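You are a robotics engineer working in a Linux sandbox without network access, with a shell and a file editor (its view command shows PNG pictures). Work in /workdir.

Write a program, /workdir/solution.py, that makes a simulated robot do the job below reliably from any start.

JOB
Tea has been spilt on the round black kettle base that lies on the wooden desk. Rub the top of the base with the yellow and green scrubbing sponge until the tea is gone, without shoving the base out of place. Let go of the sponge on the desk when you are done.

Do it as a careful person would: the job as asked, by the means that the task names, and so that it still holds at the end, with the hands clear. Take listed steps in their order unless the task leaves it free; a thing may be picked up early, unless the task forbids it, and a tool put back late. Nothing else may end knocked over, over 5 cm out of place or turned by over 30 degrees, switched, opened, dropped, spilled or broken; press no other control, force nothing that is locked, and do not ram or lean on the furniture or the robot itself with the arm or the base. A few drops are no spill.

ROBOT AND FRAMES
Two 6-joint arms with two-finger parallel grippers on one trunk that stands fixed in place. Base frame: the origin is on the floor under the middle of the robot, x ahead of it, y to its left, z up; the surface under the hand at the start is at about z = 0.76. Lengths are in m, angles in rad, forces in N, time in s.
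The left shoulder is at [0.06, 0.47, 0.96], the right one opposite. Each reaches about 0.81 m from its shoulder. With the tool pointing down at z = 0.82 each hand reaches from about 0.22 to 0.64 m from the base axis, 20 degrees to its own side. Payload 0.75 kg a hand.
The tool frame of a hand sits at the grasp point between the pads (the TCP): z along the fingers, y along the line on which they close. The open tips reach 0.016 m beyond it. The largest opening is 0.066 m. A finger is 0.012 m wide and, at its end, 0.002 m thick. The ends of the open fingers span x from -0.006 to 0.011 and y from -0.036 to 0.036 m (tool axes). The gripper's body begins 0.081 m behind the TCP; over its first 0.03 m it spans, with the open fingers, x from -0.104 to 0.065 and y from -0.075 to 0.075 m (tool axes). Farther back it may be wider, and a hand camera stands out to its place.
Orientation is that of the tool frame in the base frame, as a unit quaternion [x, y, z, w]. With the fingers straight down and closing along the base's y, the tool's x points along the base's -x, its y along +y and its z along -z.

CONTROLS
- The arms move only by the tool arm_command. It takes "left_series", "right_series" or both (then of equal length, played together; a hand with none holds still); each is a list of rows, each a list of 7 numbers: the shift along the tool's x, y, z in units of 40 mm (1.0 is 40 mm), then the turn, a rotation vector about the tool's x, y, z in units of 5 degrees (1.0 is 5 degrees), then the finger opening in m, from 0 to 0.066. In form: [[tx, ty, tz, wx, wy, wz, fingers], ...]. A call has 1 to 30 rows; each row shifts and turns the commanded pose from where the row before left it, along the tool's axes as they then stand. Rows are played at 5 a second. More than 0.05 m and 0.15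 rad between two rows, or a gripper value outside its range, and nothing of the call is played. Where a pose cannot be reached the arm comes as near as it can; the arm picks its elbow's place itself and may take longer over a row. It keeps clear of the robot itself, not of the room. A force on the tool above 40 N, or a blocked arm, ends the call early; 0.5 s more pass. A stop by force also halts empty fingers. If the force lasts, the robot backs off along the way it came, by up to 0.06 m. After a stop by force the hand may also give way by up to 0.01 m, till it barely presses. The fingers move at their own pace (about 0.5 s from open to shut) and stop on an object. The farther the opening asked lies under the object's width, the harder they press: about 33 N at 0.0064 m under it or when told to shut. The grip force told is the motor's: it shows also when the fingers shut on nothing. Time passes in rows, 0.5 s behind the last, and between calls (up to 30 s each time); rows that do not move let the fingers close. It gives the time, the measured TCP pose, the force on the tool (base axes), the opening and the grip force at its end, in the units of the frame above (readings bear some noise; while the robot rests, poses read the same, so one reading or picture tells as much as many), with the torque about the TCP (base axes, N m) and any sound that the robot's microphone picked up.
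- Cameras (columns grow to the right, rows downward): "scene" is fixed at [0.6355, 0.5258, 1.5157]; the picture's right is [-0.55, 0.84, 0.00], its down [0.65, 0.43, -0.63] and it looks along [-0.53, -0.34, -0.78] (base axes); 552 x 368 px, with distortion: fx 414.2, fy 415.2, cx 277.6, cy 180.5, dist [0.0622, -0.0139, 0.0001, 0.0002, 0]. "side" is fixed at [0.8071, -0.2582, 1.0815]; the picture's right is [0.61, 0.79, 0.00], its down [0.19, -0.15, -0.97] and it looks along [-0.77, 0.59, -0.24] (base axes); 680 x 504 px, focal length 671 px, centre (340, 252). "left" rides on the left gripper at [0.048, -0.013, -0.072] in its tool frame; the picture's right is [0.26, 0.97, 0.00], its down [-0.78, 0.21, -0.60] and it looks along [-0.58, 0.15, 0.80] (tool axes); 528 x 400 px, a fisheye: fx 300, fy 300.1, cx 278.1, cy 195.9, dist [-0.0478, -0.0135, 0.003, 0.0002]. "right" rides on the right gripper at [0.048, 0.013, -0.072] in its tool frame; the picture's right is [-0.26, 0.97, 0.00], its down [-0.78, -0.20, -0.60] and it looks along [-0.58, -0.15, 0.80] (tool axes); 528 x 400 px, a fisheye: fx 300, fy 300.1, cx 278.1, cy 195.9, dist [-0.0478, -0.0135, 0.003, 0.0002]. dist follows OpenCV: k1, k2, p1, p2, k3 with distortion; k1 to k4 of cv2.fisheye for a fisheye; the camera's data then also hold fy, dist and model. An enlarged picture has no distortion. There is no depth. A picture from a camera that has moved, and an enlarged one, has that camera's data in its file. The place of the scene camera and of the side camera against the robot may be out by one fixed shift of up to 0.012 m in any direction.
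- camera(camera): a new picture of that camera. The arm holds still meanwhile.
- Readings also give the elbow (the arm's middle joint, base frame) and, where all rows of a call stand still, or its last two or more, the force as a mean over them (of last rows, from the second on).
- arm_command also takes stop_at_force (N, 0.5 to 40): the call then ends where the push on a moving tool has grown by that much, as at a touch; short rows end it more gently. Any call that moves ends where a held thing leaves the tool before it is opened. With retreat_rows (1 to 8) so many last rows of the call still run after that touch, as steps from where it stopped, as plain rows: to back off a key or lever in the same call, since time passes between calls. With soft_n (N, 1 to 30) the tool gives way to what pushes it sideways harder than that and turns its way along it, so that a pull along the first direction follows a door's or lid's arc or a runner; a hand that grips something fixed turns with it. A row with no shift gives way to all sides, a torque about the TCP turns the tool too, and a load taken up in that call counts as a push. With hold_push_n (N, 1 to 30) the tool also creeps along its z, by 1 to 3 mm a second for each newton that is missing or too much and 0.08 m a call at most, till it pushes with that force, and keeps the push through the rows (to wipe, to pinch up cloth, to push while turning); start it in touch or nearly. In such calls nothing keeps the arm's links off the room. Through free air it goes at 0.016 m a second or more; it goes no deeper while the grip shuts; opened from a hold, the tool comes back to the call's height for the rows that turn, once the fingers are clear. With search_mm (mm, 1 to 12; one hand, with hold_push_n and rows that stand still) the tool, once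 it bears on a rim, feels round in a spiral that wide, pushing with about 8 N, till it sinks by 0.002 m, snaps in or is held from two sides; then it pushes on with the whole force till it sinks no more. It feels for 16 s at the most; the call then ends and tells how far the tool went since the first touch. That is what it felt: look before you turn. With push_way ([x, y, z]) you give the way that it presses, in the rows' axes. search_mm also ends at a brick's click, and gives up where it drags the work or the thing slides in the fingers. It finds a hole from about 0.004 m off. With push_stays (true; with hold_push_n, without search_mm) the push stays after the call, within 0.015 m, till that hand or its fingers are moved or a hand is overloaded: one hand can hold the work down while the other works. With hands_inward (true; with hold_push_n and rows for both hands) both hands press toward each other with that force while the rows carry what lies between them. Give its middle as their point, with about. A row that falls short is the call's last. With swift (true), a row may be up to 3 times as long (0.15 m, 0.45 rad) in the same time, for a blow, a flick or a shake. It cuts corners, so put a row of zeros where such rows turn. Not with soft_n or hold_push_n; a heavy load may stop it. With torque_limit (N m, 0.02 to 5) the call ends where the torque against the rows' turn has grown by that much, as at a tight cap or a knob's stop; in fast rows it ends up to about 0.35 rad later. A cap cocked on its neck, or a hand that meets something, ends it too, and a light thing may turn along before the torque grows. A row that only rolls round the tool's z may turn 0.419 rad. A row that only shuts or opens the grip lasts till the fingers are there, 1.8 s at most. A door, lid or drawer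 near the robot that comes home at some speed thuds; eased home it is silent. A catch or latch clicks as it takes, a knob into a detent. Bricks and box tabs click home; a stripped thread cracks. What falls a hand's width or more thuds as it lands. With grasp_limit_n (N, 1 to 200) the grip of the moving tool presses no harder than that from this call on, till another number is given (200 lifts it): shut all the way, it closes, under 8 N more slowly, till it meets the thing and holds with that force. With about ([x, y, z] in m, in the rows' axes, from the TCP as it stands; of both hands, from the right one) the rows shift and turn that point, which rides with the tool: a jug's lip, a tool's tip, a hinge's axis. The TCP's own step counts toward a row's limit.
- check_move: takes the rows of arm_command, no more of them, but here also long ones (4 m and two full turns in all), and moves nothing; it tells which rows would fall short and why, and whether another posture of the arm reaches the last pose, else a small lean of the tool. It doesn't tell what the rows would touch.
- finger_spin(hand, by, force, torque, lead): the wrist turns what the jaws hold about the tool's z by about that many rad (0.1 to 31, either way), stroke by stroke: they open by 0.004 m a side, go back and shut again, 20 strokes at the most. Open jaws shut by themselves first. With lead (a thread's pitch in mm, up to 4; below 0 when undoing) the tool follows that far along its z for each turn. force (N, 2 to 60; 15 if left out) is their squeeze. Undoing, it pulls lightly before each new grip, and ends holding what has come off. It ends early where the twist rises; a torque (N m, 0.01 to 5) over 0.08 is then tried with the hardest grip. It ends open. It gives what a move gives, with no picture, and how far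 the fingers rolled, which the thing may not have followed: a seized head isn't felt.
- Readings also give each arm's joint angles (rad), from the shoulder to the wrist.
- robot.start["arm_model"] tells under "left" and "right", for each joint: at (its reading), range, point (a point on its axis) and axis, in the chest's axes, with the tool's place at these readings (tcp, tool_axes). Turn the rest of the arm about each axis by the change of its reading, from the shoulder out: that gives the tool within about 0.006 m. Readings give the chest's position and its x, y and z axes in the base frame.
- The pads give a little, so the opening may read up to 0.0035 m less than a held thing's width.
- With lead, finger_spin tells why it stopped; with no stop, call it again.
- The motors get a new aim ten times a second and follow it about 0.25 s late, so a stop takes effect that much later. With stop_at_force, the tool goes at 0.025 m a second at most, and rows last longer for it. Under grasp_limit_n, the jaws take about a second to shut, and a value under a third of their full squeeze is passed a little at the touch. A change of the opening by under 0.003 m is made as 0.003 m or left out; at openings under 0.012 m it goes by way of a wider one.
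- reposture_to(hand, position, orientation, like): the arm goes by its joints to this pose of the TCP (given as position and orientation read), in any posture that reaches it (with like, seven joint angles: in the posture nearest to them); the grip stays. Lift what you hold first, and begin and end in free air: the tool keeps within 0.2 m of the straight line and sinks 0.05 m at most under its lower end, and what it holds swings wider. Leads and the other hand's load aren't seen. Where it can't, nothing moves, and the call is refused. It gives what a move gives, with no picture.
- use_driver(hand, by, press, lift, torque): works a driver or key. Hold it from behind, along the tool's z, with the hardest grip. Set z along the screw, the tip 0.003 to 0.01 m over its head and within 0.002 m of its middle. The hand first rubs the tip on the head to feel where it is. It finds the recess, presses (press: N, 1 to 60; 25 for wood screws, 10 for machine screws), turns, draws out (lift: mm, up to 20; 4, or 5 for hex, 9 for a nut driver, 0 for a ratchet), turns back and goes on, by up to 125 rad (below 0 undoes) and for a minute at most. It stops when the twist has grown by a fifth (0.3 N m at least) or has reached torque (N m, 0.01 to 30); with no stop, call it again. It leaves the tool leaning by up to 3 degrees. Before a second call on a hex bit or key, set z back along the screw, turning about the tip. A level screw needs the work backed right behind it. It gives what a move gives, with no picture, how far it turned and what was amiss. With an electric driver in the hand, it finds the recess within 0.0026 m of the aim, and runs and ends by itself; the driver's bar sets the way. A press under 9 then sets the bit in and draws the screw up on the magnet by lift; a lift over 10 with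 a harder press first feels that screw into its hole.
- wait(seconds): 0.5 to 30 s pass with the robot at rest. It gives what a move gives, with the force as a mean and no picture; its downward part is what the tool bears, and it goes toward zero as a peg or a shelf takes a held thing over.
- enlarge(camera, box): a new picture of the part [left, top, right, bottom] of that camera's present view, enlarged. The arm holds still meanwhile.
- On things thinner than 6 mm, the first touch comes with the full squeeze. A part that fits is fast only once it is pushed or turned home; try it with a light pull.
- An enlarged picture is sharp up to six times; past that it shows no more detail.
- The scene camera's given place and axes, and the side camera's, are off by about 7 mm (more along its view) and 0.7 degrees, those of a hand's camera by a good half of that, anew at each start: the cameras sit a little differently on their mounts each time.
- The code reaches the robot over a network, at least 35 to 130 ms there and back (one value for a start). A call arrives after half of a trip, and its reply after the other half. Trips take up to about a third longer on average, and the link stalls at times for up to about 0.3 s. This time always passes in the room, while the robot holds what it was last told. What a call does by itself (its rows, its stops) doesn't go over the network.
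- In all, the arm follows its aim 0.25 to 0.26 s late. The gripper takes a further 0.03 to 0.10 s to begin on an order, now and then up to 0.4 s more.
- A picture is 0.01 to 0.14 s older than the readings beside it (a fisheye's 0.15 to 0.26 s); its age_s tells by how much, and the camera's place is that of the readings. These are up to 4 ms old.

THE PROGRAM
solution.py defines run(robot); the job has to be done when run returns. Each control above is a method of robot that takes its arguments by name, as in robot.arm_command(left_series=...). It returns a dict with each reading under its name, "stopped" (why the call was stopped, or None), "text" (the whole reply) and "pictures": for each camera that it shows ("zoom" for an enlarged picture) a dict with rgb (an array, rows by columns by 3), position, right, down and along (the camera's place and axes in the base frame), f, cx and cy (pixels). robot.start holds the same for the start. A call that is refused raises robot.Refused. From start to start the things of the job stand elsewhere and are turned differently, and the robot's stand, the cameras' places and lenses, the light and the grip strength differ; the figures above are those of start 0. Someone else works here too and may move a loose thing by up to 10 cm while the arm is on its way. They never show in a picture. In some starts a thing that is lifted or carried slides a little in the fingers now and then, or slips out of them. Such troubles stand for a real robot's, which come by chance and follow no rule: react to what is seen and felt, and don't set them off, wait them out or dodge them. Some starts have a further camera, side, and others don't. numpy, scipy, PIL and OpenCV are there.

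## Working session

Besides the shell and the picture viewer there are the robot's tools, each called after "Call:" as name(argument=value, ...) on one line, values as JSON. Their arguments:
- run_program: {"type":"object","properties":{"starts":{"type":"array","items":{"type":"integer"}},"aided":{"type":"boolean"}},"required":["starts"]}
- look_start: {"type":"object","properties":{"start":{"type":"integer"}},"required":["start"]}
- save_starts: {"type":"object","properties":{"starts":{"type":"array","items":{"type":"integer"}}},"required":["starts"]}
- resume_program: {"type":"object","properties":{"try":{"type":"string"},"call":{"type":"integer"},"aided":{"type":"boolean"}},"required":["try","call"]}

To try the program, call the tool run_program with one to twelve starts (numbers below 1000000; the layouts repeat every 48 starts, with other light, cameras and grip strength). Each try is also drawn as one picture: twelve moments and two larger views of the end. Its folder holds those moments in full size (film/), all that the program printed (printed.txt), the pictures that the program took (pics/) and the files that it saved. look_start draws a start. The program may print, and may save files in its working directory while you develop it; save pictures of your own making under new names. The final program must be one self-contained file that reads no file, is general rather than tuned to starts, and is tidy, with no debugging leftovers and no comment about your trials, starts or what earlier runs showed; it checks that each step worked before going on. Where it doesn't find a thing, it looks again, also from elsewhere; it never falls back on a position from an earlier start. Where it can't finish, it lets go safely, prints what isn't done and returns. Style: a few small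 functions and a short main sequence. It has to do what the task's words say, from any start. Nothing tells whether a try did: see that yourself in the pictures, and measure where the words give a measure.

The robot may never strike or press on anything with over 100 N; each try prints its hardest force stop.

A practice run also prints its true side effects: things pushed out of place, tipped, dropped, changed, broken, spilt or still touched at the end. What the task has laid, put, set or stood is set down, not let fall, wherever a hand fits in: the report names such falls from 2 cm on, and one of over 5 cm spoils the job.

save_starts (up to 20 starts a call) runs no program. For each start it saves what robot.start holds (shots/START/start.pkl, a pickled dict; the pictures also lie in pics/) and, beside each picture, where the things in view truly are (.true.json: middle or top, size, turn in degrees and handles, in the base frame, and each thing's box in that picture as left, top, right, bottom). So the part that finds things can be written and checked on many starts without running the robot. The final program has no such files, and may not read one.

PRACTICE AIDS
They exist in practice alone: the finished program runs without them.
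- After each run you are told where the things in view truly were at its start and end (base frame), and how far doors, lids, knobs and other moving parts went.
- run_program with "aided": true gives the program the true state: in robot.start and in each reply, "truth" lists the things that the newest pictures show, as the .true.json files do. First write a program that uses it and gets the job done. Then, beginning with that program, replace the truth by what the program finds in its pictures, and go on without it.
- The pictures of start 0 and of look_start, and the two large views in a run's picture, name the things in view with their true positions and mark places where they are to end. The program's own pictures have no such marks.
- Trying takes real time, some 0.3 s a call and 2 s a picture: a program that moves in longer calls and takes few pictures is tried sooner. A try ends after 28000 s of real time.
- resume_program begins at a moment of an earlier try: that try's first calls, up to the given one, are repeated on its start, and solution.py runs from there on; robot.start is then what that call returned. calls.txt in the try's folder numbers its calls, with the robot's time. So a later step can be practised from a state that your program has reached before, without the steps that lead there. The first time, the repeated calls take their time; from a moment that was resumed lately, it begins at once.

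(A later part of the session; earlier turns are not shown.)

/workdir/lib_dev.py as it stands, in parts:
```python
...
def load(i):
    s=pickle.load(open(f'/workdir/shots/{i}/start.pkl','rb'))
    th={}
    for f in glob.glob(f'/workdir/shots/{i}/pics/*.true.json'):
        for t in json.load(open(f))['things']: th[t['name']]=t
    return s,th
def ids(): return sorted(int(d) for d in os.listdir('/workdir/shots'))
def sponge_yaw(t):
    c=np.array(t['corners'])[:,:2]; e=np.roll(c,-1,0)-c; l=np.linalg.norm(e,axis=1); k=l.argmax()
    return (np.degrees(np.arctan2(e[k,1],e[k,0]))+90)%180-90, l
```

View /workdir/my/a.png

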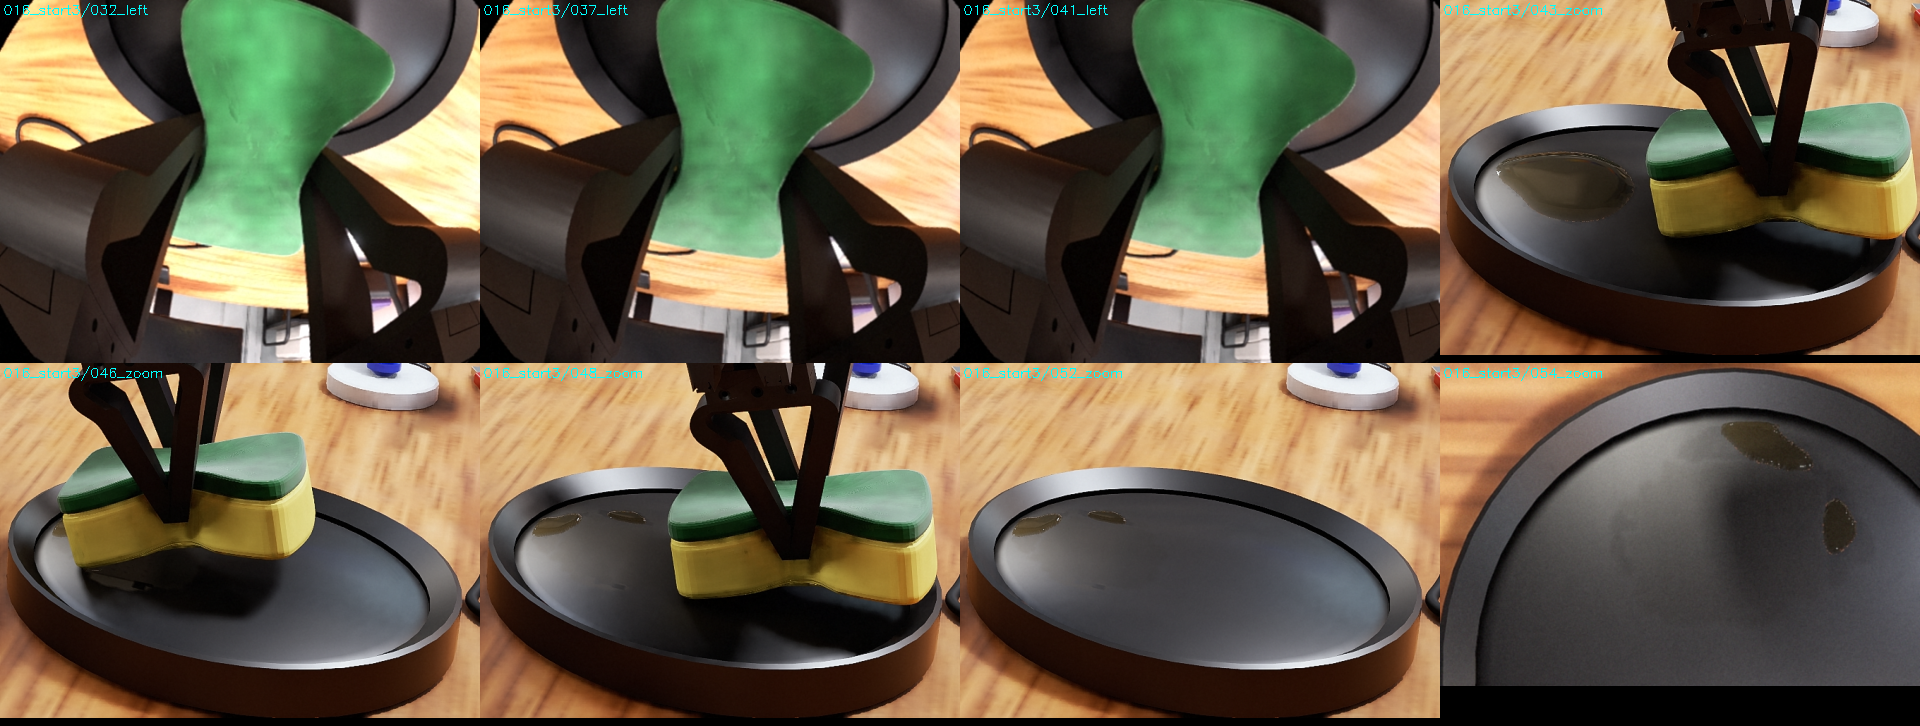

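```bash
cd /workdir && ls && cat core.py
```

```text
__pycache__
core.py
dbg.py
devarm.py
geo.py
last.sh
lib_dev.py
mont.py
my
pics
plot.py
runs
sheet.py
shots
show0.py
show1.py
solution.py
start0
v1.py
v2.py
v3.py
v4.py
v5.py
import cv2
import numpy as np
from scipy.ndimage import map_coordinates
from scipy.optimize import least_squares
from scipy.spatial.transform import Rotation

DESK_Z = 0.76
SPONGE = np.array([0.093, 0.063, 0.030])     # length, width and height of the green face
SPONGE_CORNER = 0.007
BASE_RADIUS, BASE_HEIGHT = 0.0895, 0.023
OPEN = 0.066
TIP = np.array([0.004, 0.0, 0.016])          # midway between the fingertips, tool axes
UP = np.array([0.0, 0.0, 1.0])
# Outlines of the two open fingertips as the left camera sees them, in the plane of the tips.
TIP_OUTLINES = np.array([[[0.0049, -0.0449], [0.009, -0.0325], [-0.0003, -0.032], [-0.0092, -0.0351]],
                         [[0.0052, 0.0504], [0.009, 0.0339], [-0.0008, 0.0338], [-0.0112, 0.0396]]])


def turn(vector):
    return Rotation.from_rotvec(vector).as_matrix()


def turn_vector(matrix):
    return Rotation.from_matrix(matrix).as_rotvec()


def heading(angle):
    return np.array([np.cos(angle), np.sin(angle), 0.0])


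def fingers_down(yaw):
    """Tool axes with the fingers straight down and the hand camera looking towards yaw."""
    return np.column_stack([-heading(yaw), heading(yaw + np.pi / 2), -UP])


class View:
    """A picture with its camera."""

    def __init__(self, picture):
        self.rgb = picture["rgb"]
        self.position = np.array(picture["position"], float)
        axes = np.array([picture["right"], picture["down"], picture["along"]], float).T
        self.axes = Rotation.from_matrix(axes).as_matrix()
        self.focal = np.array([picture["f"], picture.get("fy", picture["f"])])
        self.centre = np.array([picture["cx"], picture["cy"]])
        self.fisheye = picture.get("model") == "fisheye"
        dist = np.array(picture.get("dist", np.zeros(5)), float)
        self.angles = np.linspace(0, 1.35 if self.fisheye else 0.9, 400)
        plain = self.angles if self.fisheye else np.tan(self.angles)
        terms = dist[:4] if self.fisheye else dist[[0, 1, 4]]
        self.radii = plain * (1 + sum(k * plain ** (2 * i + 2) for i, k in enumerate(terms)))

    def pixels(self, points):
        local = (points - self.position) @ self.axes
        off_axis = np.linalg.norm(local[..., :2], axis=-1) + 1e-12
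        radius = np.interp(np.arctan2(off_axis, local[..., 2]), self.angles, self.radii, right=9.0)
        return local[..., :2] * (radius / off_axis)[..., None] * self.focal + self.centre

    def rays(self, pixels):
        flat = (pixels - self.centre) / self.focal
        radius = np.linalg.norm(flat, axis=-1) + 1e-12
        angle = np.interp(radius, self.radii, self.angles)
        local = np.concatenate([flat * (np.sin(angle) / radius)[..., None], np.cos(angle)[..., None]], -1)
        return local @ self.axes.T

    def inside(self, pixels, margin=0):
        return np.all((pixels >= margin) & (pixels <= np.array(self.rgb.shape[1::-1]) - 1 - margin), axis=-1)


def on_plane(origin, rays, z):
    return origin + rays * ((z - origin[2]) / np.minimum(rays[..., 2], -0.02))[..., None]


def sample(image, pixels):
    return map_coordinates(image, [pixels[..., 1], pixels[..., 0]], order=1, mode="nearest")


def colours(view):
    return cv2.GaussianBlur(view.rgb.astype(np.float32), (0, 0), 0.7).transpose(2, 0, 1)


def green_mask(view):
    red, green, blue = colours(view)
    return ((green > 1.12 * red) & (green > 1.08 * blue) & (green > 30)).astype(np.uint8)


def camera_offset(side, view, position, axes, brightness):
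    """Shift of a hand camera on its mount (tool axes), from where it sees the open fingertips."""
    image = np.log(brightness + 10.0)
    steps = np.arange(-32, 32.1, 1.0)
    shifts = np.stack(np.meshgrid(steps, steps), -1).reshape(-1, 1, 2)
    tips, seen, scores = [], [], []
    for outline in TIP_OUTLINES * [1, 1 if side == "left" else -1]:
        points = position + np.column_stack([outline, np.full(4, TIP[2])]) @ axes.T
        corners = view.pixels(points)
        along = np.repeat(np.diff(corners, axis=0), 10, axis=0)
        edge = np.repeat(corners[:-1], 10, axis=0) + along * np.tile(np.linspace(0.08, 0.92, 10), 3)[:, None]
        outward = along[:, ::-1] * [1, -1] / np.linalg.norm(along, axis=1)[:, None]
        outward *= 1.5 * np.sign(np.sum((edge - corners.mean(0)) * outward))
        contrast = sample(image, edge + shifts + outward) - sample(image, edge + shifts - outward)
        score = (np.clip(contrast, -0.3, 0.7) + 0.1 * contrast).mean(1)
        tips.append(points[1:3].mean(0))
        seen.append(view.pixels(tips[-1]) + shifts[score.argmax(), 0])
        scores.append(score.max())
    fit = least_squares(lambda shift: (view.pixels(np.array(tips) - axes @ shift) - seen).ravel(),
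                        np.zeros(3), x_scale=0.001)
    return fit.x, min(scores), np.abs(fit.fun).max()


def fit_sponge(view, tcp, outline):
    """Fit the sponge's top face to outline pixels of a near view; this also gives the hand's true lean."""
    rays = view.rays(outline)
    top = DESK_Z + SPONGE[2]

    def misfit(x):
        level = turn([x[4], x[5], 0])
        points = on_plane(tcp + level @ (view.position - tcp), rays @ level.T, x[2]) - x[:3]
        beyond = np.abs((points @ turn(UP * x[3]))[:, :2]) - SPONGE[:2] / 2 + SPONGE_CORNER
        distance = np.linalg.norm(np.maximum(beyond, 0), axis=1) + np.minimum(beyond.max(1), 0) - SPONGE_CORNER
        return np.r_[distance * 100 / (view.position[2] - x[2]), (x[2] - top) * 60, x[4:] * 15]

    (x, y), size, angle = cv2.minAreaRect(on_plane(view.position, rays, top)[:, :2].astype(np.float32))
    fits = [least_squares(misfit, [x, y, top, np.radians(angle) + quarter, 0, 0], loss="soft_l1", f_scale=0.5,
                          x_scale=[0.001] * 3 + [0.02] * 3) for quarter in (0, np.pi / 2)]
    best = min(fits, key=lambda fit: fit.cost)
    return best.x, np.mean(np.abs(best.fun[:-3]))


def sponge_outline(view):
    mask = green_mask(view)
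    contours, _ = cv2.findContours(mask, cv2.RETR_EXTERNAL, cv2.CHAIN_APPROX_NONE)
    outline = max(contours, key=cv2.contourArea)[:, 0]
    dark = cv2.dilate((colours(view).max(0) < 60).astype(np.uint8), np.ones((7, 7), np.uint8))
    keep = view.inside(outline, 3) & (dark[outline[:, 1], outline[:, 0]] == 0)
    return outline[keep][::3].astype(float)


PLAY = np.array([0.003, 0.020, 0.010, 0.004, 0.005, 0.003])   # how far each joint trails its command
REAL = [0, 1, 3, 4, 5, 6]


class Hand:
    def __init__(self, robot, side):
        self.robot, self.side, self.grip = robot, side, OPEN
        start, model = robot.start, robot.start["arm_model"][side]
        chest, chest_axes = np.array(start["chest position"]), np.array(start["chest axes"])
        self.rest = np.array(model["at"])[REAL]
        self.limits = np.array(model["range"])[REAL]
        self.pivots = chest + np.array(model["point"])[REAL] @ chest_axes
        self.hinges = np.array(model["axis"])[REAL] @ chest_axes
        self.hinges /= np.linalg.norm(self.hinges, axis=1)[:, None]
        self.rest_tcp = chest + np.array(model["tcp"]) @ chest_axes
        self.rest_axes = Rotation.from_matrix((np.array(model["tool_axes"]) @ chest_axes).T).as_matrix()
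        self.lag = np.zeros(6)
        self.read(start)
        view = View(start["pictures"][side])
        self.mount = (view.position - self.position) @ self.axes, self.axes.T @ view.axes
        self.offset = np.zeros(3)
        self.brightest = view.rgb.max(2)

    def read(self, reply):
        self.reply = reply
        self.joints = np.array(reply[self.side + "_joint angles"])[REAL]
        self.position = np.array(reply[self.side + "_position"])
        self.axes = Rotation.from_quat(reply[self.side + "_orientation"]).as_matrix()
        self.force = np.array(reply[self.side + "_contact_force"])
        self.opening, self.squeeze = reply[self.side + "_opening"], reply[self.side + "_finger_force"]

    def forward(self, joints):
        axes, origin, hinges, pivots = np.eye(3), np.zeros(3), [], []
        for hinge, pivot, step in zip(self.hinges, self.pivots, turn(self.hinges * (joints - self.rest)[:, None])):
            hinges.append(axes @ hinge)
            pivots.append(axes @ pivot + origin)
            origin, axes = origin + axes @ (pivot - step @ pivot), axes @ step
        tcp = axes @ self.rest_tcp + origin
        return tcp, axes @ self.rest_axes, np.hstack([np.cross(hinges, tcp - pivots), hinges]).T

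    def inverse(self, position, axes, joints):
        for _ in range(30):
            tcp, now, jacobian = self.forward(joints)
            error = np.r_[position - tcp, turn_vector(axes @ now.T)]
            if np.abs(error).max() < 2e-5:
                break
            step = np.linalg.solve(jacobian.T @ jacobian + 1e-5 * np.eye(6), jacobian.T @ error)
            joints = np.clip(joints + step * min(1, 0.3 / np.abs(step).max()), *self.limits.T)
        return joints

    def follow(self, poses, **options):
        """Play poses, one a row, leading each joint by its play. Tells why it stopped early, if it did."""
        poses = list(poses)
        while poses:
            before, joints, lag, rows = self.joints, self.joints, self.lag, []
            aim = self.forward(joints + lag)[:2]
            while poses and len(rows) < 27:
                wanted = self.inverse(*poses.pop(0), joints)
                joints, lag = wanted, np.clip(lag + 8 * (wanted - joints), -PLAY, PLAY)
                for to in line(aim, self.forward(joints + lag)[:2], 0.045, 0.14):
                    shift, twist = (to[0] - aim[0]) @ aim[1], turn_vector(aim[1].T @ to[1])
                    rows.append([*(shift / 0.04).tolist(), *(np.degrees(twist) / 5).tolist(), self.grip])
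                    aim = to
            self.read(self.robot.arm_command(**{self.side + "_series": rows[:30]}, **options))
            if self.reply["stopped"]:
                self.lag = np.zeros(6)
                return self.reply["stopped"]
            dragged = (self.joints - before) * np.sign(lag) > 0.004
            self.lag = np.where(dragged, np.sign(lag) * PLAY, np.clip(joints + lag - self.joints, -PLAY, PLAY))
        return None

    def move(self, position, axes=None, step=0.025, **options):
        axes = self.axes if axes is None else axes
        return self.follow(line((self.position, self.axes), (position, axes), step), **options)

    def set_grip(self, opening, rows=3, **options):
        self.grip = opening
        self.read(self.robot.arm_command(**{self.side + "_series": [[0] * 6 + [opening]] * rows}, **options))

    def look(self):
        self.shot = self.robot.camera(camera=self.side)
        view = View(self.shot["pictures"][self.side])
        self.axes = view.axes @ self.mount[1].T
        self.position = view.position - self.axes @ self.mount[0]
        if self.opening > OPEN - 0.001:
            self.brightest = np.maximum(self.brightest, view.rgb.max(2))
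            self.offset, score, err = camera_offset(self.side, view, self.position, self.axes, self.brightest)
        view.position += self.axes @ self.offset
        return view


def line(start, end, step, angle=0.09):
    shift, twist = np.asarray(end[0]) - start[0], turn_vector(start[1].T @ end[1])
    count = int(np.ceil(max(np.linalg.norm(shift) / step, np.linalg.norm(twist) / angle, 1)))
    return [(start[0] + shift * k / count, start[1] @ turn(twist * k / count)) for k in range(1, count + 1)]
```

```bash
cd /workdir && cat dbg.py && cat solution.py && cat lib_dev.py geo.py && cat last.sh mont.py && nproc
```

```text
from core import *
from devarm import truth, syaw
np.set_printoptions(precision=4,suppress=True,linewidth=170)
def say(h,tag,p=None,R=None):
    s=f"{tag:7s} t={h.reply['t']:.0f} p={h.position}"
    if p is not None: s+=f" e={((h.position-p)*1000).round(1)}"
    if R is not None: s+=f" eR={np.degrees(turn_vector(h.axes@R.T)).round(1)}"
    print(s,f"F={h.force} op={h.opening} gf={h.squeeze}",h.reply['stopped'] or '')
def measure(h,near):
    v=h.look(); x,e=fit_sponge(v,h.position,sponge_outline(v)); x[3]=(x[3]-near+np.pi/2)%np.pi-np.pi/2+near
    return x,e
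def tr(h,tag=''):
    h.look(); t=truth(h.shot,'sponge'); b=truth(h.shot,'kettle base')
    print('   ',tag,'sponge',t and (t['centre'],t['top_z']),'base',b and (b['centre'],b['yaw'],b['tilt']))
def enter(a,x,y,depth=0.022,along=0.0):
    for i in range(4):
        R=turn([x[4],x[5],0]).T@fingers_down(x[3]); p=x[:3]+UP*0.030+heading(x[3])*(0.004+along)
        if i and abs((a.position-p)@heading(x[3]+np.pi/2))<0.0007: break
        a.move(p,R,step=0.012); say(a,'over',p,R)
        x,e=measure(a,y); print('    ',x[:3],np.degrees(x[3:]).round(1),round(e,2))
    p=p-UP*(0.014+depth); a.move(p,R,step=0.006); say(a,'in',p,R); tr(a)
    return p,R,x
def pose(x,sign,roll,side,depth,along=0.0):
    """lower fingertip 'side' beyond the sponge's flank (inward positive) and 'depth' under its top"""
    f=heading(x[3]); l=heading(x[3]+np.pi/2)*sign   # pushes along l
    true=turn(f*sign*roll)@fingers_down(x[3])
    tip=x[:3]+f*along+l*(side-OPEN/2)-UP*depth
    return tip-true@(TIP+[0,-sign*OPEN/2,0]), turn([x[4],x[5],0]).T@true
def enter2(a,x,y,sign=1,depth=0.020,along=0.0,roll=0.21,pics=True):
    for i in range(3):
        p,R=pose(x,sign,roll,-0.005,-0.012,along)
        if i and np.linalg.norm(a.position-p)<0.004: break
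        a.move(p,R,step=0.012); say(a,'over',p,R)
        x,e=measure(a,y); print('    ',x[:3],np.degrees(x[3:]).round(1),round(e,2))
    P=lambda *k: pose(x,sign,*k,along)
    segs=[line((a.position,a.axes),P(roll,-0.005,0.006),0.006), line(P(roll,-0.005,0.006),P(roll,0.004,0.006),0.004),
          [P(roll*(1-k/5),0.004+0.001*k,0.006) for k in range(1,6)], line(P(0,0.009,0.006),P(0,0.011,depth),0.005)]
    if not pics: segs=[sum(segs,[])]
    for s in segs:
        a.follow(s); say(a,'seg',*s[-1]); tr(a)
    return *s[-1],x
def zoom(h,cam,P,r=0.07):
    v=View(h.robot.camera(camera=cam)['pictures'][cam]) if cam not in zoom.c else zoom.c[cam]; zoom.c[cam]=v
    u=v.pixels(np.array(P,float)); k=r/np.linalg.norm(v.position-P)*v.focal[0]; H,W=v.rgb.shape[:2]
    h.robot.enlarge(camera=cam,box=[int(max(0,u[0]-k*1.3)),int(max(0,u[1]-k)),int(min(W,u[0]+k*1.3)),int(min(H,u[1]+k))])
zoom.c={}
def tq(h,name='sponge'):
    t=truth(h.reply,name); return t and ((np.array(t['centre'])*1000).round().astype(int).tolist(),round(t.get('top_z',0)*1000))
def enter3(a,x,y,sign=1,depth=0.020,along=0.0,roll=0.21):
    for i in range(3):
        p,R=pose(x,sign,roll,-0.005,-0.012,along)
        if i and np.linalg.norm(a.position-p)<0.004: break
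        a.move(p,R,step=0.02); x,e=measure(a,y)
    P=lambda *k: pose(x,sign,*k,along)
    s=line((a.position,a.axes),P(roll,-0.005,0.006),0.006)+[P(roll,-0.005,0.006)]+line(P(roll,-0.005,0.006),P(roll,0.004,0.006),0.004)+[P(roll*(1-k/5),0.004+0.001*k,0.006) for k in range(1,6)]+line(P(0,0.009,0.006),P(0,0.011,depth),0.005)
    a.follow(s)
    return *s[-1],x
def resume(robot,side='left',grip=OPEN):
    if side not in robot.start['pictures']: robot.start['pictures'].update(robot.camera(camera=side)['pictures'])
    a=Hand(robot,side); a.grip=grip; return a
def tc(h):
    t=truth(h.reply,'sponge'); return (np.array(t['centre'])*1000).round().astype(int).tolist(),round(t['top_z']*1000),(np.array(t['corners'])*1000).round().astype(int).tolist()
def tb(h):
    t=truth(h.reply,'kettle base'); return t and ((np.array(t['centre'])*1000).round().astype(int).tolist(),t['yaw'],t['tilt'])
def st(h,tag=''): print(f'{str(tag):6s}',(h.position*1000).round(),h.force,h.squeeze,tq(h),tb(h),h.reply['stopped'] or '')
import sys; sys.path.insert(0,'/workdir')
from dbg import *
def run(robot):
    a=resume(robot,grip=0.035); a.lag[1]=-0.02
    C=np.array([0.442,0.12,0.777]); pitch=0.26; END=np.array([0.004+0.046,0,0.031])
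    def P(al,r,dz):
        R=fingers_down(al)@turn([0,-pitch,0]); return C-heading(al)*r+UP*dz-R@END,R
    print(P(0,0,0))
    a.move(P(0,0,0.03)[0],P(0,0,0)[1]); st(a); a.look()
    for dz in (0.006,0.003,0,-0.003,-0.006):
        a.move(*P(0,0,dz),step=0.006); st(a,dz); print('      ',tc(a)[2]); a.look()
    zoom(a,'side',[0.44,0.12,0.79],0.08)
    a.follow([P(0,r,-0.005) for r in np.arange(0.004,0.0641,0.004)]); st(a,'near'); zoom(a,'side',[0.44,0.12,0.79],0.08)
    a.follow([P(0,r,-0.005) for r in np.arange(0.06,0.0,-0.004)]); st(a,'back'); zoom(a,'side',[0.44,0.12,0.79],0.08)
    a.move(a.position+[0,0,0.05]); a.move(a.position+[-0.15,0,0.03]); zoom(a,'side',[0.44,0.12,0.79],0.08); zoom(a,'scene',[0.42,0.12,0.78],0.06)
import pickle, json, glob, os, numpy as np
def load(i):
    s=pickle.load(open(f'/workdir/shots/{i}/start.pkl','rb'))
    th={}
    for f in glob.glob(f'/workdir/shots/{i}/pics/*.true.json'):
        for t in json.load(open(f))['things']: th[t['name']]=t
    return s,th
def ids(): return sorted(int(d) for d in os.listdir('/workdir/shots'))
def sponge_yaw(t):
    c=np.array(t['corners'])[:,:2]; e=np.roll(c,-1,0)-c; l=np.linalg.norm(e,axis=1); k=l.argmax()
    return (np.degrees(np.arctan2(e[k,1],e[k,0]))+90)%180-90, l
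import numpy as np, cv2
def cam_R(c):
    M=np.array([c['right'],c['down'],c['along']],float).T
    U,_,V=np.linalg.svd(M); return U@V
def proj_cam(c,P):
    P=np.asarray(P,float); x,y,z=P[...,0],P[...,1],P[...,2]; k=c.get('dist'); r=np.hypot(x,y)+1e-12
    if c.get('model')=='fisheye':
        t=np.arctan2(r,z); d=t*(1+k[0]*t**2+k[1]*t**4+k[2]*t**6+k[3]*t**8); u,v=x*d/r,y*d/r
    else:
        u,v=x/z,y/z
        if k is not None:
            q=u*u+v*v; s=1+k[0]*q+k[1]*q*q+k[4]*q**3
            u,v=u*s+2*k[2]*u*v+k[3]*(q+2*u*u),v*s+k[2]*(q+2*v*v)+2*k[3]*u*v
    return np.stack([c['f']*u+c['cx'],c.get('fy',c['f'])*v+c['cy']],-1)
def proj(c,P): return proj_cam(c,(np.asarray(P)-c['position'])@cam_R(c))
def topview(c,centre,z,half,res):
    n=int(round(2*half/res))+1; g=np.linspace(-half,half,n)
    X,Y=np.meshgrid(centre[0]+g,centre[1]+g)
    P=(np.dstack([X,Y,np.full_like(X,z)])-c['position'])@cam_R(c)
    uv=proj_cam(c,P).astype(np.float32)
    return cv2.remap(c['rgb'],uv[...,0],uv[...,1],cv2.INTER_LINEAR)
#!/bin/bash
# montage of the newest run's pictures
d=${3:-$(ls -d /workdir/runs/* | tail -1)}; python3 /workdir/mont.py /workdir/my/a.png ${1:-5} ${2:-380} $(ls $d/pics/*.png | grep -v /000_)
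import sys,glob,cv2,numpy as np
# mont.py out cols width files...
out,cols,w=sys.argv[1],int(sys.argv[2]),int(sys.argv[3]); ims=[]
for f in sys.argv[4:]:
    im=cv2.imread(f); im=cv2.resize(im,(w,int(w*im.shape[0]/im.shape[1])),interpolation=cv2.INTER_AREA)
    cv2.putText(im,'/'.join(f.split('/')[-3::2])[:-4] if 'runs' in f else f.split('/')[-1][:-4],(3,14),0,0.45,(255,255,0),1); ims.append(im)
h=max(i.shape[0] for i in ims); ims=[np.pad(i,((0,h-i.shape[0]),(0,0),(0,0))) for i in ims]
while len(ims)%cols: ims.append(ims[0]*0)
cv2.imwrite(out,np.vstack([np.hstack(ims[i:i+cols]) for i in range(0,len(ims),cols)]))
2
```

```bash
cd /workdir && ls shots/0 shots/0/pics && cat shots/0/pics/*scene*.true.json | head -c 3500 && echo && ls runs/016_start3 runs/016_start3/pics && python3 mont.py my/a.png 6 330 $(for i in $(seq 0 23); do ls shots/$i/pics/*scene.png; done)
```

```text
shots/0:
pics
start.pkl

shots/0/pics:
000_left.json
000_left.png
000_left.true.json
000_right.json
000_right.png
000_right.true.json
000_scene.json
000_scene.png
000_scene.true.json
000_side.json
000_side.png
000_side.true.json
{"time_s": 0.0, "things": [{"name": "sponge", "centre": [0.297, 0.082, 0.776], "corners": [[0.35, 0.091, 0.763], [0.309, 0.135, 0.777], [0.244, 0.073, 0.789], [0.285, 0.029, 0.777]], "top_z": 0.792, "box": [175, 185, 209, 231]}, {"name": "driver board", "centre": [0.505, 0.09, 0.764], "size": [0.07, 0.05, 0.008], "yaw": -82.0, "tilt": 0, "foot_top_z": [0.76, 0.768], "box": [101, 269, 148, 306]}, {"name": "lithium cell", "centre": [0.498, -0.031, 0.769], "size": [0.065, 0.019, 0.018], "yaw": -85.0, "tilt": 75, "foot_top_z": [0.757, 0.78], "box": [69, 242, 99, 263]}, {"name": "flux brush", "centre": [0.465, -0.11, 0.769], "size": [0.12, 0.011, 0.019], "yaw": -90.0, "tilt": 0, "foot_top_z":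 [0.76, 0.779], "box": [49, 206, 92, 239]}, {"name": "solder reel", "centre": [0.512, 0.19, 0.796], "size": [0.07, 0.085, 0.072], "yaw": -90.0, "tilt": 0, "foot_top_z": [0.76, 0.832], "box": [128, 284, 181, 346]}, {"name": "lithium cell", "centre": [0.561, -0.041, 0.769], "size": [0.065, 0.019, 0.018], "yaw": -85.0, "tilt": 60, "foot_top_z": [0.756, 0.782], "box": [38, 263, 69, 286]}, {"name": "test cradle clamp", "centre": [0.55, -0.143, 0.847], "handles": [[0.55, -0.122, 0.875]], "moves": "turns", "axis": [-1.0, 0.0, 0.0], "pivot": [0.55, -0.16, 0.796], "now": 105.0, "shut_open": [0.0, 105.0], "box": [-6, 204, 24, 243]}, {"name": "kettle base", "centre": [0.39, 0.52, 0.771], "size": [0.179, 0.179, 0.023], "yaw": -90.0, "tilt": 0, "foot_top_z": [0.76, 0.783], "box": [299, 308, 408, 371]}, {"name": "soldering station power switch", "centre": [0.56, 0.246, 0.819], "handles": [[0.556, 0.246, 0.819]], "moves": "turns", "axis": [0.0, 1.0, 0.0], "pivot": [0.563, 0.246, 0.82], "now": -12.0, "shut_open": [-12.0, 12.0], "box": [153, 341, 163, 354]}, {"name": "plywood tag", "centre": [0.595, 0.08, 0.762], "size": [0.08, 0.05, 0.005], "yaw": -96.0, "tilt": 0, "foot_top_z": [0.76, 0.765], "box": [58, 300, 108, 350]}, {"name": "soldering station heat dial", "centre": [0.556, 0.284, 0.788], "handles": [[0.552, 0.284, 0.788]], "moves": "turns", "axis": [1.0, 0.0, 0.0], "pivot": [0.565, 0.284, 0.788], "now": 0.0, "shut_open": [0.0, 180.0], "box": [175, 357, 188, 370]}, {"name": "iron cord", "centre": [0.554, 0.527, 0.795], "corners": [[0.674, 0.465, 0.762], [0.527, 0.747, 0.929], [0.527, 0.747, 0.929], [0.513, 0.333, 0.768]], "top_z": 0.94, "box": [212, 361, 241, 370]}, {"name": "soldering station", "centre": [0.624, 0.29, 0.805], "size": [0.125, 0.143, 0.09], "yaw": -90.0, "tilt": 0,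 "foot_top_z": [0.76, 0.85], "box": [118, 342, 183, 371]}, {"name": "test cradle", "centre": [0.555, -0.21, 0.776], "size": [0.11, 0.1, 0.032], "yaw": -90.0, "tilt": 0, "foot_top_z": [0.76, 0.792], "box": [-6, 201, 40, 263]}, {"name": "black test lead", "centre": [0.612, -0.149, 0.775], "corners": [[0.637, -0.198, 0.78], [0.623, -0.114, 0.762], [0.6, -0.116, 0.768], [0.593, -0.184, 0.8]], "top_z": 0.8, "box": [-6, 250, 12, 283]}]}
runs/016_start3:
calls.txt
film
film.png
pics
printed.txt
solution.py

runs/016_start3/pics:
028_left.json
028_left.png
030_left.json
030_left.png
032_left.json
032_left.png
035_left.json
035_left.png
037_left.json
037_left.png
039_left.json
039_left.png
041_left.json
041_left.png
042_side.json
042_side.png
043_zoom.json
043_zoom.png
046_zoom.json
046_zoom.png
048_zoom.json
048_zoom.png
052_zoom.json
052_zoom.png
053_scene.json
053_scene.png
054_zoom.json
054_zoom.png
```

View /workdir/my/a.png

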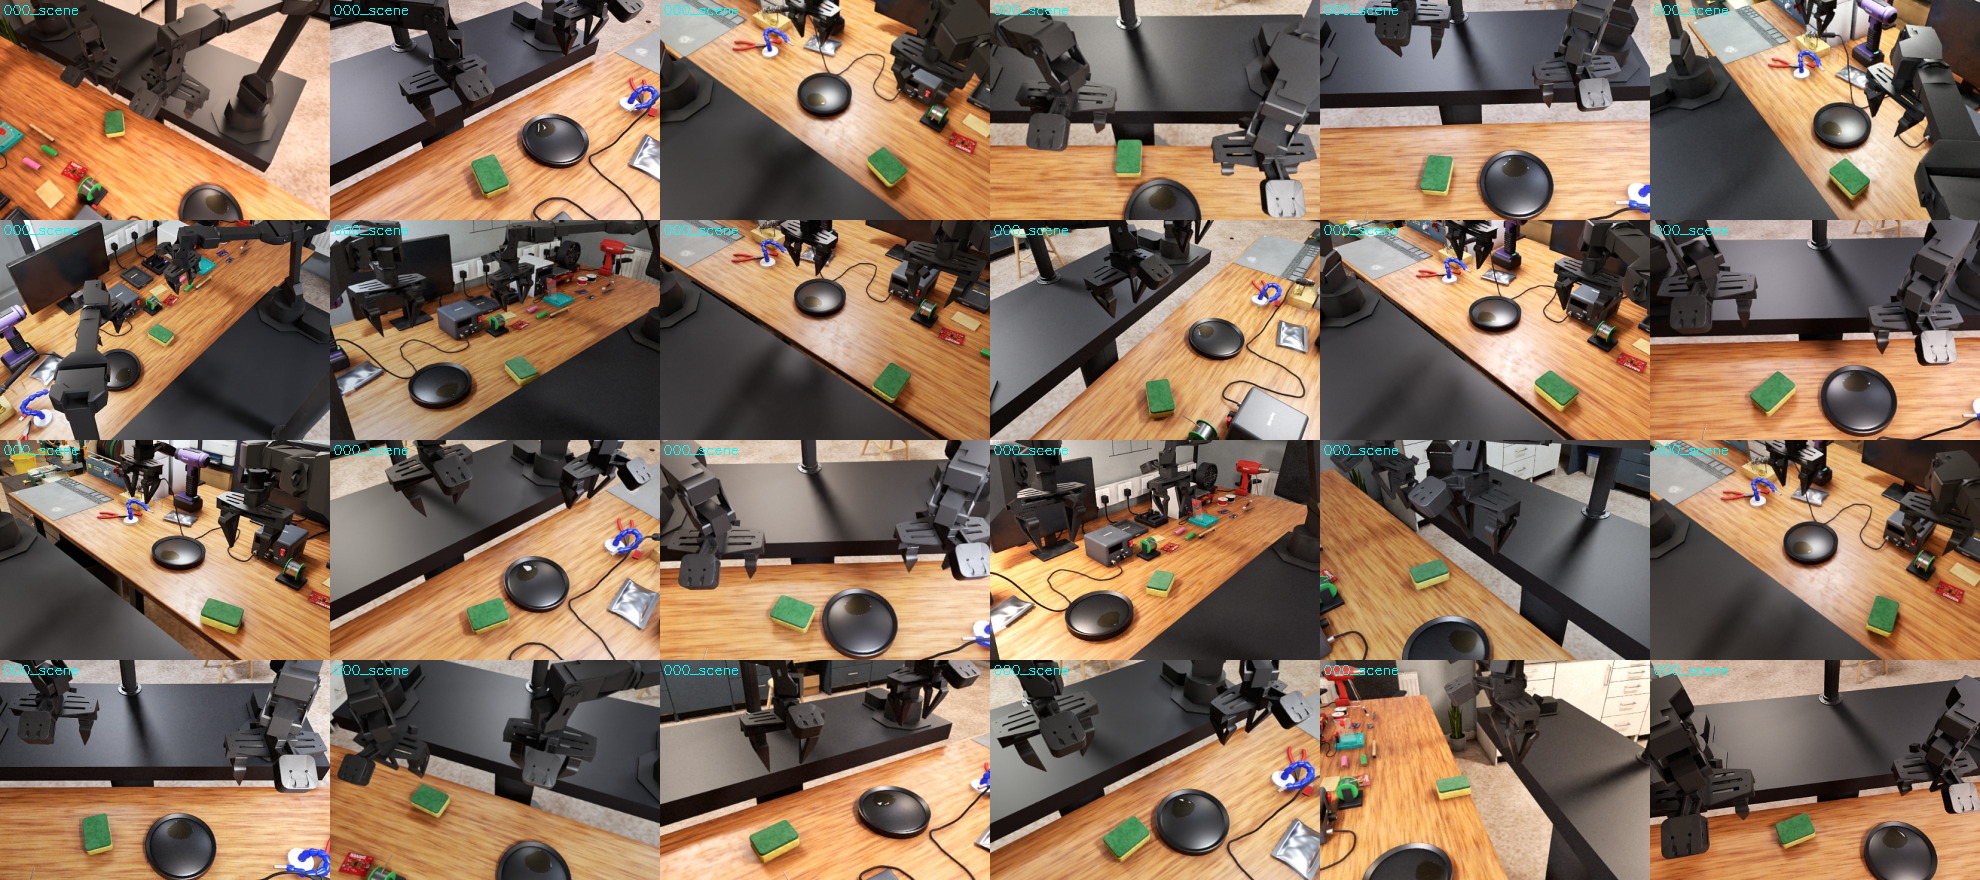

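```bash
cd /workdir && cat > /tmp/l.py <<'E'
import sys; sys.path.insert(0,'/workdir')
from lib_dev import *
for i in ids():
    if i>47: continue
    s,t=load(i); sp=t.get('sponge'); b=t.get('kettle base')
    c=np.array(sp['centre'][:2]); 
    print(i,c,'yaw %.0f'%sponge_yaw(sp)[0],'base',b and b['centre'][:2],'dL %.2f dR %.2f'%(np.linalg.norm(c-[.06,.47]),np.linalg.norm(c-[.06,-.47])),'bL %.2f'%(np.linalg.norm(np.array(b['centre'][:2])-[.06,.47]) if b else 0),'sb %.2f'%(np.linalg.norm(np.array(b['centre'][:2])-c) if b else 0),np.round(s['left_position'],2),np.round(s['right_position'],2))
E
python3 /tmp/l.py
```

```text
0 [0.297 0.082] yaw 44 base [0.39, 0.52] dL 0.45 dR 0.60 bL 0.33 sb 0.45 [0.32 0.34 1.07] [0.28 0.05 0.94]
1 [ 0.381 -0.045] yaw -13 base [0.39, 0.17] dL 0.61 dR 0.53 bL 0.45 sb 0.22 [0.35 0.23 1.03] [ 0.34 -0.11  0.99]
2 [ 0.288 -0.133] yaw 77 base [0.39, 0.17] dL 0.64 dR 0.41 bL 0.45 sb 0.32 [0.37 0.2  1.01] [ 0.33 -0.14  1.05]
3 [0.29 0.03] yaw 0 base [0.44, 0.12] dL 0.50 dR 0.55 bL 0.52 sb 0.17 [0.42 0.28 0.98] [ 0.35 -0.04  1.03]
4 [ 0.414 -0.027] yaw -7 base [0.44, 0.17] dL 0.61 dR 0.57 bL 0.48 sb 0.20 [0.37 0.26 1.  ] [ 0.29 -0.04  1.07]
5 [ 0.284 -0.046] yaw -84 base [0.39, 0.12] dL 0.56 dR 0.48 bL 0.48 sb 0.20 [0.39 0.27 1.04] [ 0.35 -0.08  0.99]
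6 [ 0.383 -0.066] yaw 6 base [0.39, 0.17] dL 0.63 dR 0.52 bL 0.45 sb 0.24 [0.37 0.19 1.01] [ 0.33 -0.12  1.04]
7 [ 0.28  -0.049] yaw -11 base [0.39, 0.17] dL 0.56 dR 0.48 bL 0.45 sb 0.25 [0.35 0.27 1.02] [ 0.35 -0.07  0.98]
8 [ 0.285 -0.2  ] yaw -1 base [0.44, 0.17] dL 0.71 dR 0.35 bL 0.48 sb 0.40 [0.33 0.12 0.98] [ 0.37 -0.2   1.02]
9 [ 0.431 -0.13 ] yaw -42 base [0.44, 0.17] dL 0.71 dR 0.50 bL 0.48 sb 0.30 [0.31 0.17 1.06] [ 0.33 -0.13  1.04]
10 [ 0.311 -0.174] yaw 86 base [0.44, 0.17] dL 0.69 dR 0.39 bL 0.48 sb 0.37 [0.32 0.15 1.02] [ 0.39 -0.15  0.98]
11 [ 0.373 -0.135] yaw -44 base [0.39, 0.07] dL 0.68 dR 0.46 bL 0.52 sb 0.21 [0.4  0.13 0.96] [ 0.36 -0.2   1.01]
12 [ 0.352 -0.158] yaw -71 base [0.49, 0.12] dL 0.69 dR 0.43 bL 0.55 sb 0.31 [0.38 0.17 0.99] [ 0.38 -0.18  0.98]
13 [ 0.399 -0.05 ] yaw 76 base [0.39, 0.12] dL 0.62 dR 0.54 bL 0.48 sb 0.17 [0.39 0.22 1.02] [ 0.28 -0.08  1.06]
14 [ 0.366 -0.042] yaw 66 base [0.39, 0.12] dL 0.60 dR 0.53 bL 0.48 sb 0.16 [0.4  0.23 0.99] [ 0.39 -0.14  0.97]
15 [ 0.358 -0.091] yaw -65 base [0.39, 0.12] dL 0.64 dR 0.48 bL 0.48 sb 0.21 [0.36 0.21 1.04] [ 0.38 -0.17  0.99]
16 [ 0.334 -0.165] yaw -13 base [0.44, 0.07] dL 0.69 dR 0.41 bL 0.55 sb 0.26 [0.35 0.07 1.02] [ 0.36 -0.21  1.  ]
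17 [ 0.306 -0.206] yaw 17 base [0.39, 0.12] dL 0.72 dR 0.36 bL 0.48 sb 0.34 [0.33 0.12 1.03] [ 0.39 -0.23  1.  ]
18 [ 0.358 -0.047] yaw 16 base [0.39, 0.17] dL 0.60 dR 0.52 bL 0.45 sb 0.22 [0.4  0.31 1.05] [ 0.28 -0.06  1.04]
19 [ 0.334 -0.169] yaw 83 base [0.44, 0.17] dL 0.70 dR 0.41 bL 0.48 sb 0.36 [0.33 0.12 1.05] [ 0.38 -0.17  0.98]
20 [ 0.348 -0.136] yaw -84 base [0.39, 0.17] dL 0.67 dR 0.44 bL 0.45 sb 0.31 [0.37 0.2  1.02] [ 0.34 -0.1   0.97]
21 [0.346 0.009] yaw -82 base [0.39, 0.17] dL 0.54 dR 0.56 bL 0.45 sb 0.17 [0.38 0.27 1.  ] [ 0.28 -0.07  1.03]
22 [ 0.387 -0.119] yaw 1 base [0.54, 0.17] dL 0.67 dR 0.48 bL 0.57 sb 0.33 [0.32 0.15 1.03] [ 0.28 -0.08  1.05]
23 [ 0.285 -0.189] yaw -76 base [0.39, 0.07] dL 0.70 dR 0.36 bL 0.52 sb 0.28 [0.35 0.08 0.98] [ 0.4  -0.31  1.06]
24 [ 0.426 -0.098] yaw -48 base [0.44, 0.17] dL 0.68 dR 0.52 bL 0.48 sb 0.27 [0.36 0.22 1.07] [ 0.43 -0.75  0.94]
25 [ 0.372 -0.175] yaw 87 base [0.39, 0.07] dL 0.72 dR 0.43 bL 0.52 sb 0.25 [0.34 0.08 1.01] [ 0.37 -0.2   0.99]
26 [ 0.333 -0.085] yaw -3 base [0.39, 0.07] dL 0.62 dR 0.47 bL 0.52 sb 0.17 [0.32 0.15 1.04] [ 0.39 -0.15  0.97]
27 [ 0.453 -0.053] yaw 39 base [0.44, 0.12] dL 0.65 dR 0.57 bL 0.52 sb 0.17 [0.32 0.16 1.06] [ 0.27 -0.12  1.06]
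28 [ 0.235 -0.065] yaw -74 base [0.39, 0.12] dL 0.56 dR 0.44 bL 0.48 sb 0.24 [0.36 0.21 1.  ] [ 0.28 -0.07  1.04]
29 [ 0.295 -0.126] yaw -40 base [0.44, 0.17] dL 0.64 dR 0.42 bL 0.48 sb 0.33 [0.44 0.25 0.96] [ 0.28 -0.07  1.06]
30 [ 0.395 -0.134] yaw 45 base [0.54, 0.17] dL 0.69 dR 0.47 bL 0.57 sb 0.34 [0.46 0.27 0.97] [ 0.26 -0.12  1.07]
31 [ 0.305 -0.118] yaw -65 base [0.44, 0.17] dL 0.64 dR 0.43 bL 0.48 sb 0.32 [0.38 0.16 0.97] [ 0.33 -0.13  0.99]
32 [ 0.31  -0.121] yaw -53 base [0.39, 0.12] dL 0.64 dR 0.43 bL 0.48 sb 0.25 [0.33 0.12 1.01] [ 0.33 -0.13  1.05]
33 [ 0.454 -0.169] yaw -56 base [0.44, 0.17] dL 0.75 dR 0.50 bL 0.48 sb 0.34 [0.33 0.13 1.04] [ 0.38 -0.16  0.97]
34 [ 0.404 -0.084] yaw -38 base [0.39, 0.12] dL 0.65 dR 0.52 bL 0.48 sb 0.20 [0.39 0.16 0.98] [ 0.34 -0.1   1.  ]
35 [ 0.333 -0.102] yaw 89 base [0.44, 0.07] dL 0.63 dR 0.46 bL 0.55 sb 0.20 [0.39 0.15 0.97] [ 0.37 -0.2   1.  ]
36 [ 0.39  -0.176] yaw -40 base [0.44, 0.12] dL 0.73 dR 0.44 bL 0.52 sb 0.30 [0.33 0.13 1.01] [ 0.31 -0.17  1.06]
37 [ 0.385 -0.185] yaw -74 base [0.44, 0.07] dL 0.73 dR 0.43 bL 0.55 sb 0.26 [0.33 0.12 1.04] [ 0.48 -0.36  0.98]
38 [ 0.393 -0.132] yaw -70 base [0.39, 0.07] dL 0.69 dR 0.47 bL 0.52 sb 0.20 [0.33 0.12 1.01] [ 0.35 -0.22  1.07]
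39 [ 0.378 -0.147] yaw -27 base [0.49, 0.12] dL 0.69 dR 0.45 bL 0.55 sb 0.29 [0.42 0.22 0.98] [ 0.27 -0.11  1.07]
40 [ 0.347 -0.055] yaw -25 base [0.39, 0.12] dL 0.60 dR 0.50 bL 0.48 sb 0.18 [0.32 0.14 1.06] [ 0.38 -0.16  0.97]
41 [ 0.445 -0.165] yaw 22 base [0.49, 0.22] dL 0.74 dR 0.49 bL 0.50 sb 0.39 [0.37 0.2  1.01] [ 0.28 -0.08  1.06]
42 [ 0.424 -0.052] yaw -84 base [0.39, 0.12] dL 0.64 dR 0.55 bL 0.48 sb 0.18 [0.37 0.2  1.  ] [ 0.33 -0.13  1.03]
43 [ 0.402 -0.128] yaw 41 base [0.54, 0.17] dL 0.69 dR 0.48 bL 0.57 sb 0.33 [0.32 0.15 1.01] [ 0.28 -0.08  1.05]
44 [ 0.353 -0.077] yaw 37 base [0.39, 0.17] dL 0.62 dR 0.49 bL 0.45 sb 0.25 [0.34 0.24 1.07] [ 0.28 -0.07  1.04]
45 [ 0.327 -0.147] yaw -41 base [0.39, 0.12] dL 0.67 dR 0.42 bL 0.48 sb 0.27 [0.32 0.14 1.04] [ 0.32 -0.15  1.02]
46 [0.43  0.795] yaw -29 base None dL 0.49 dR 1.32 bL 0.00 sb 0.00 [0.33 0.35 1.06] [0.35 0.01 0.98]
47 [ 0.416 -0.126] yaw 53 base [0.49, 0.22] dL 0.69 dR 0.50 bL 0.50 sb 0.35 [0.41 0.25 1.04] [ 0.34 -0.11  0.99]
```

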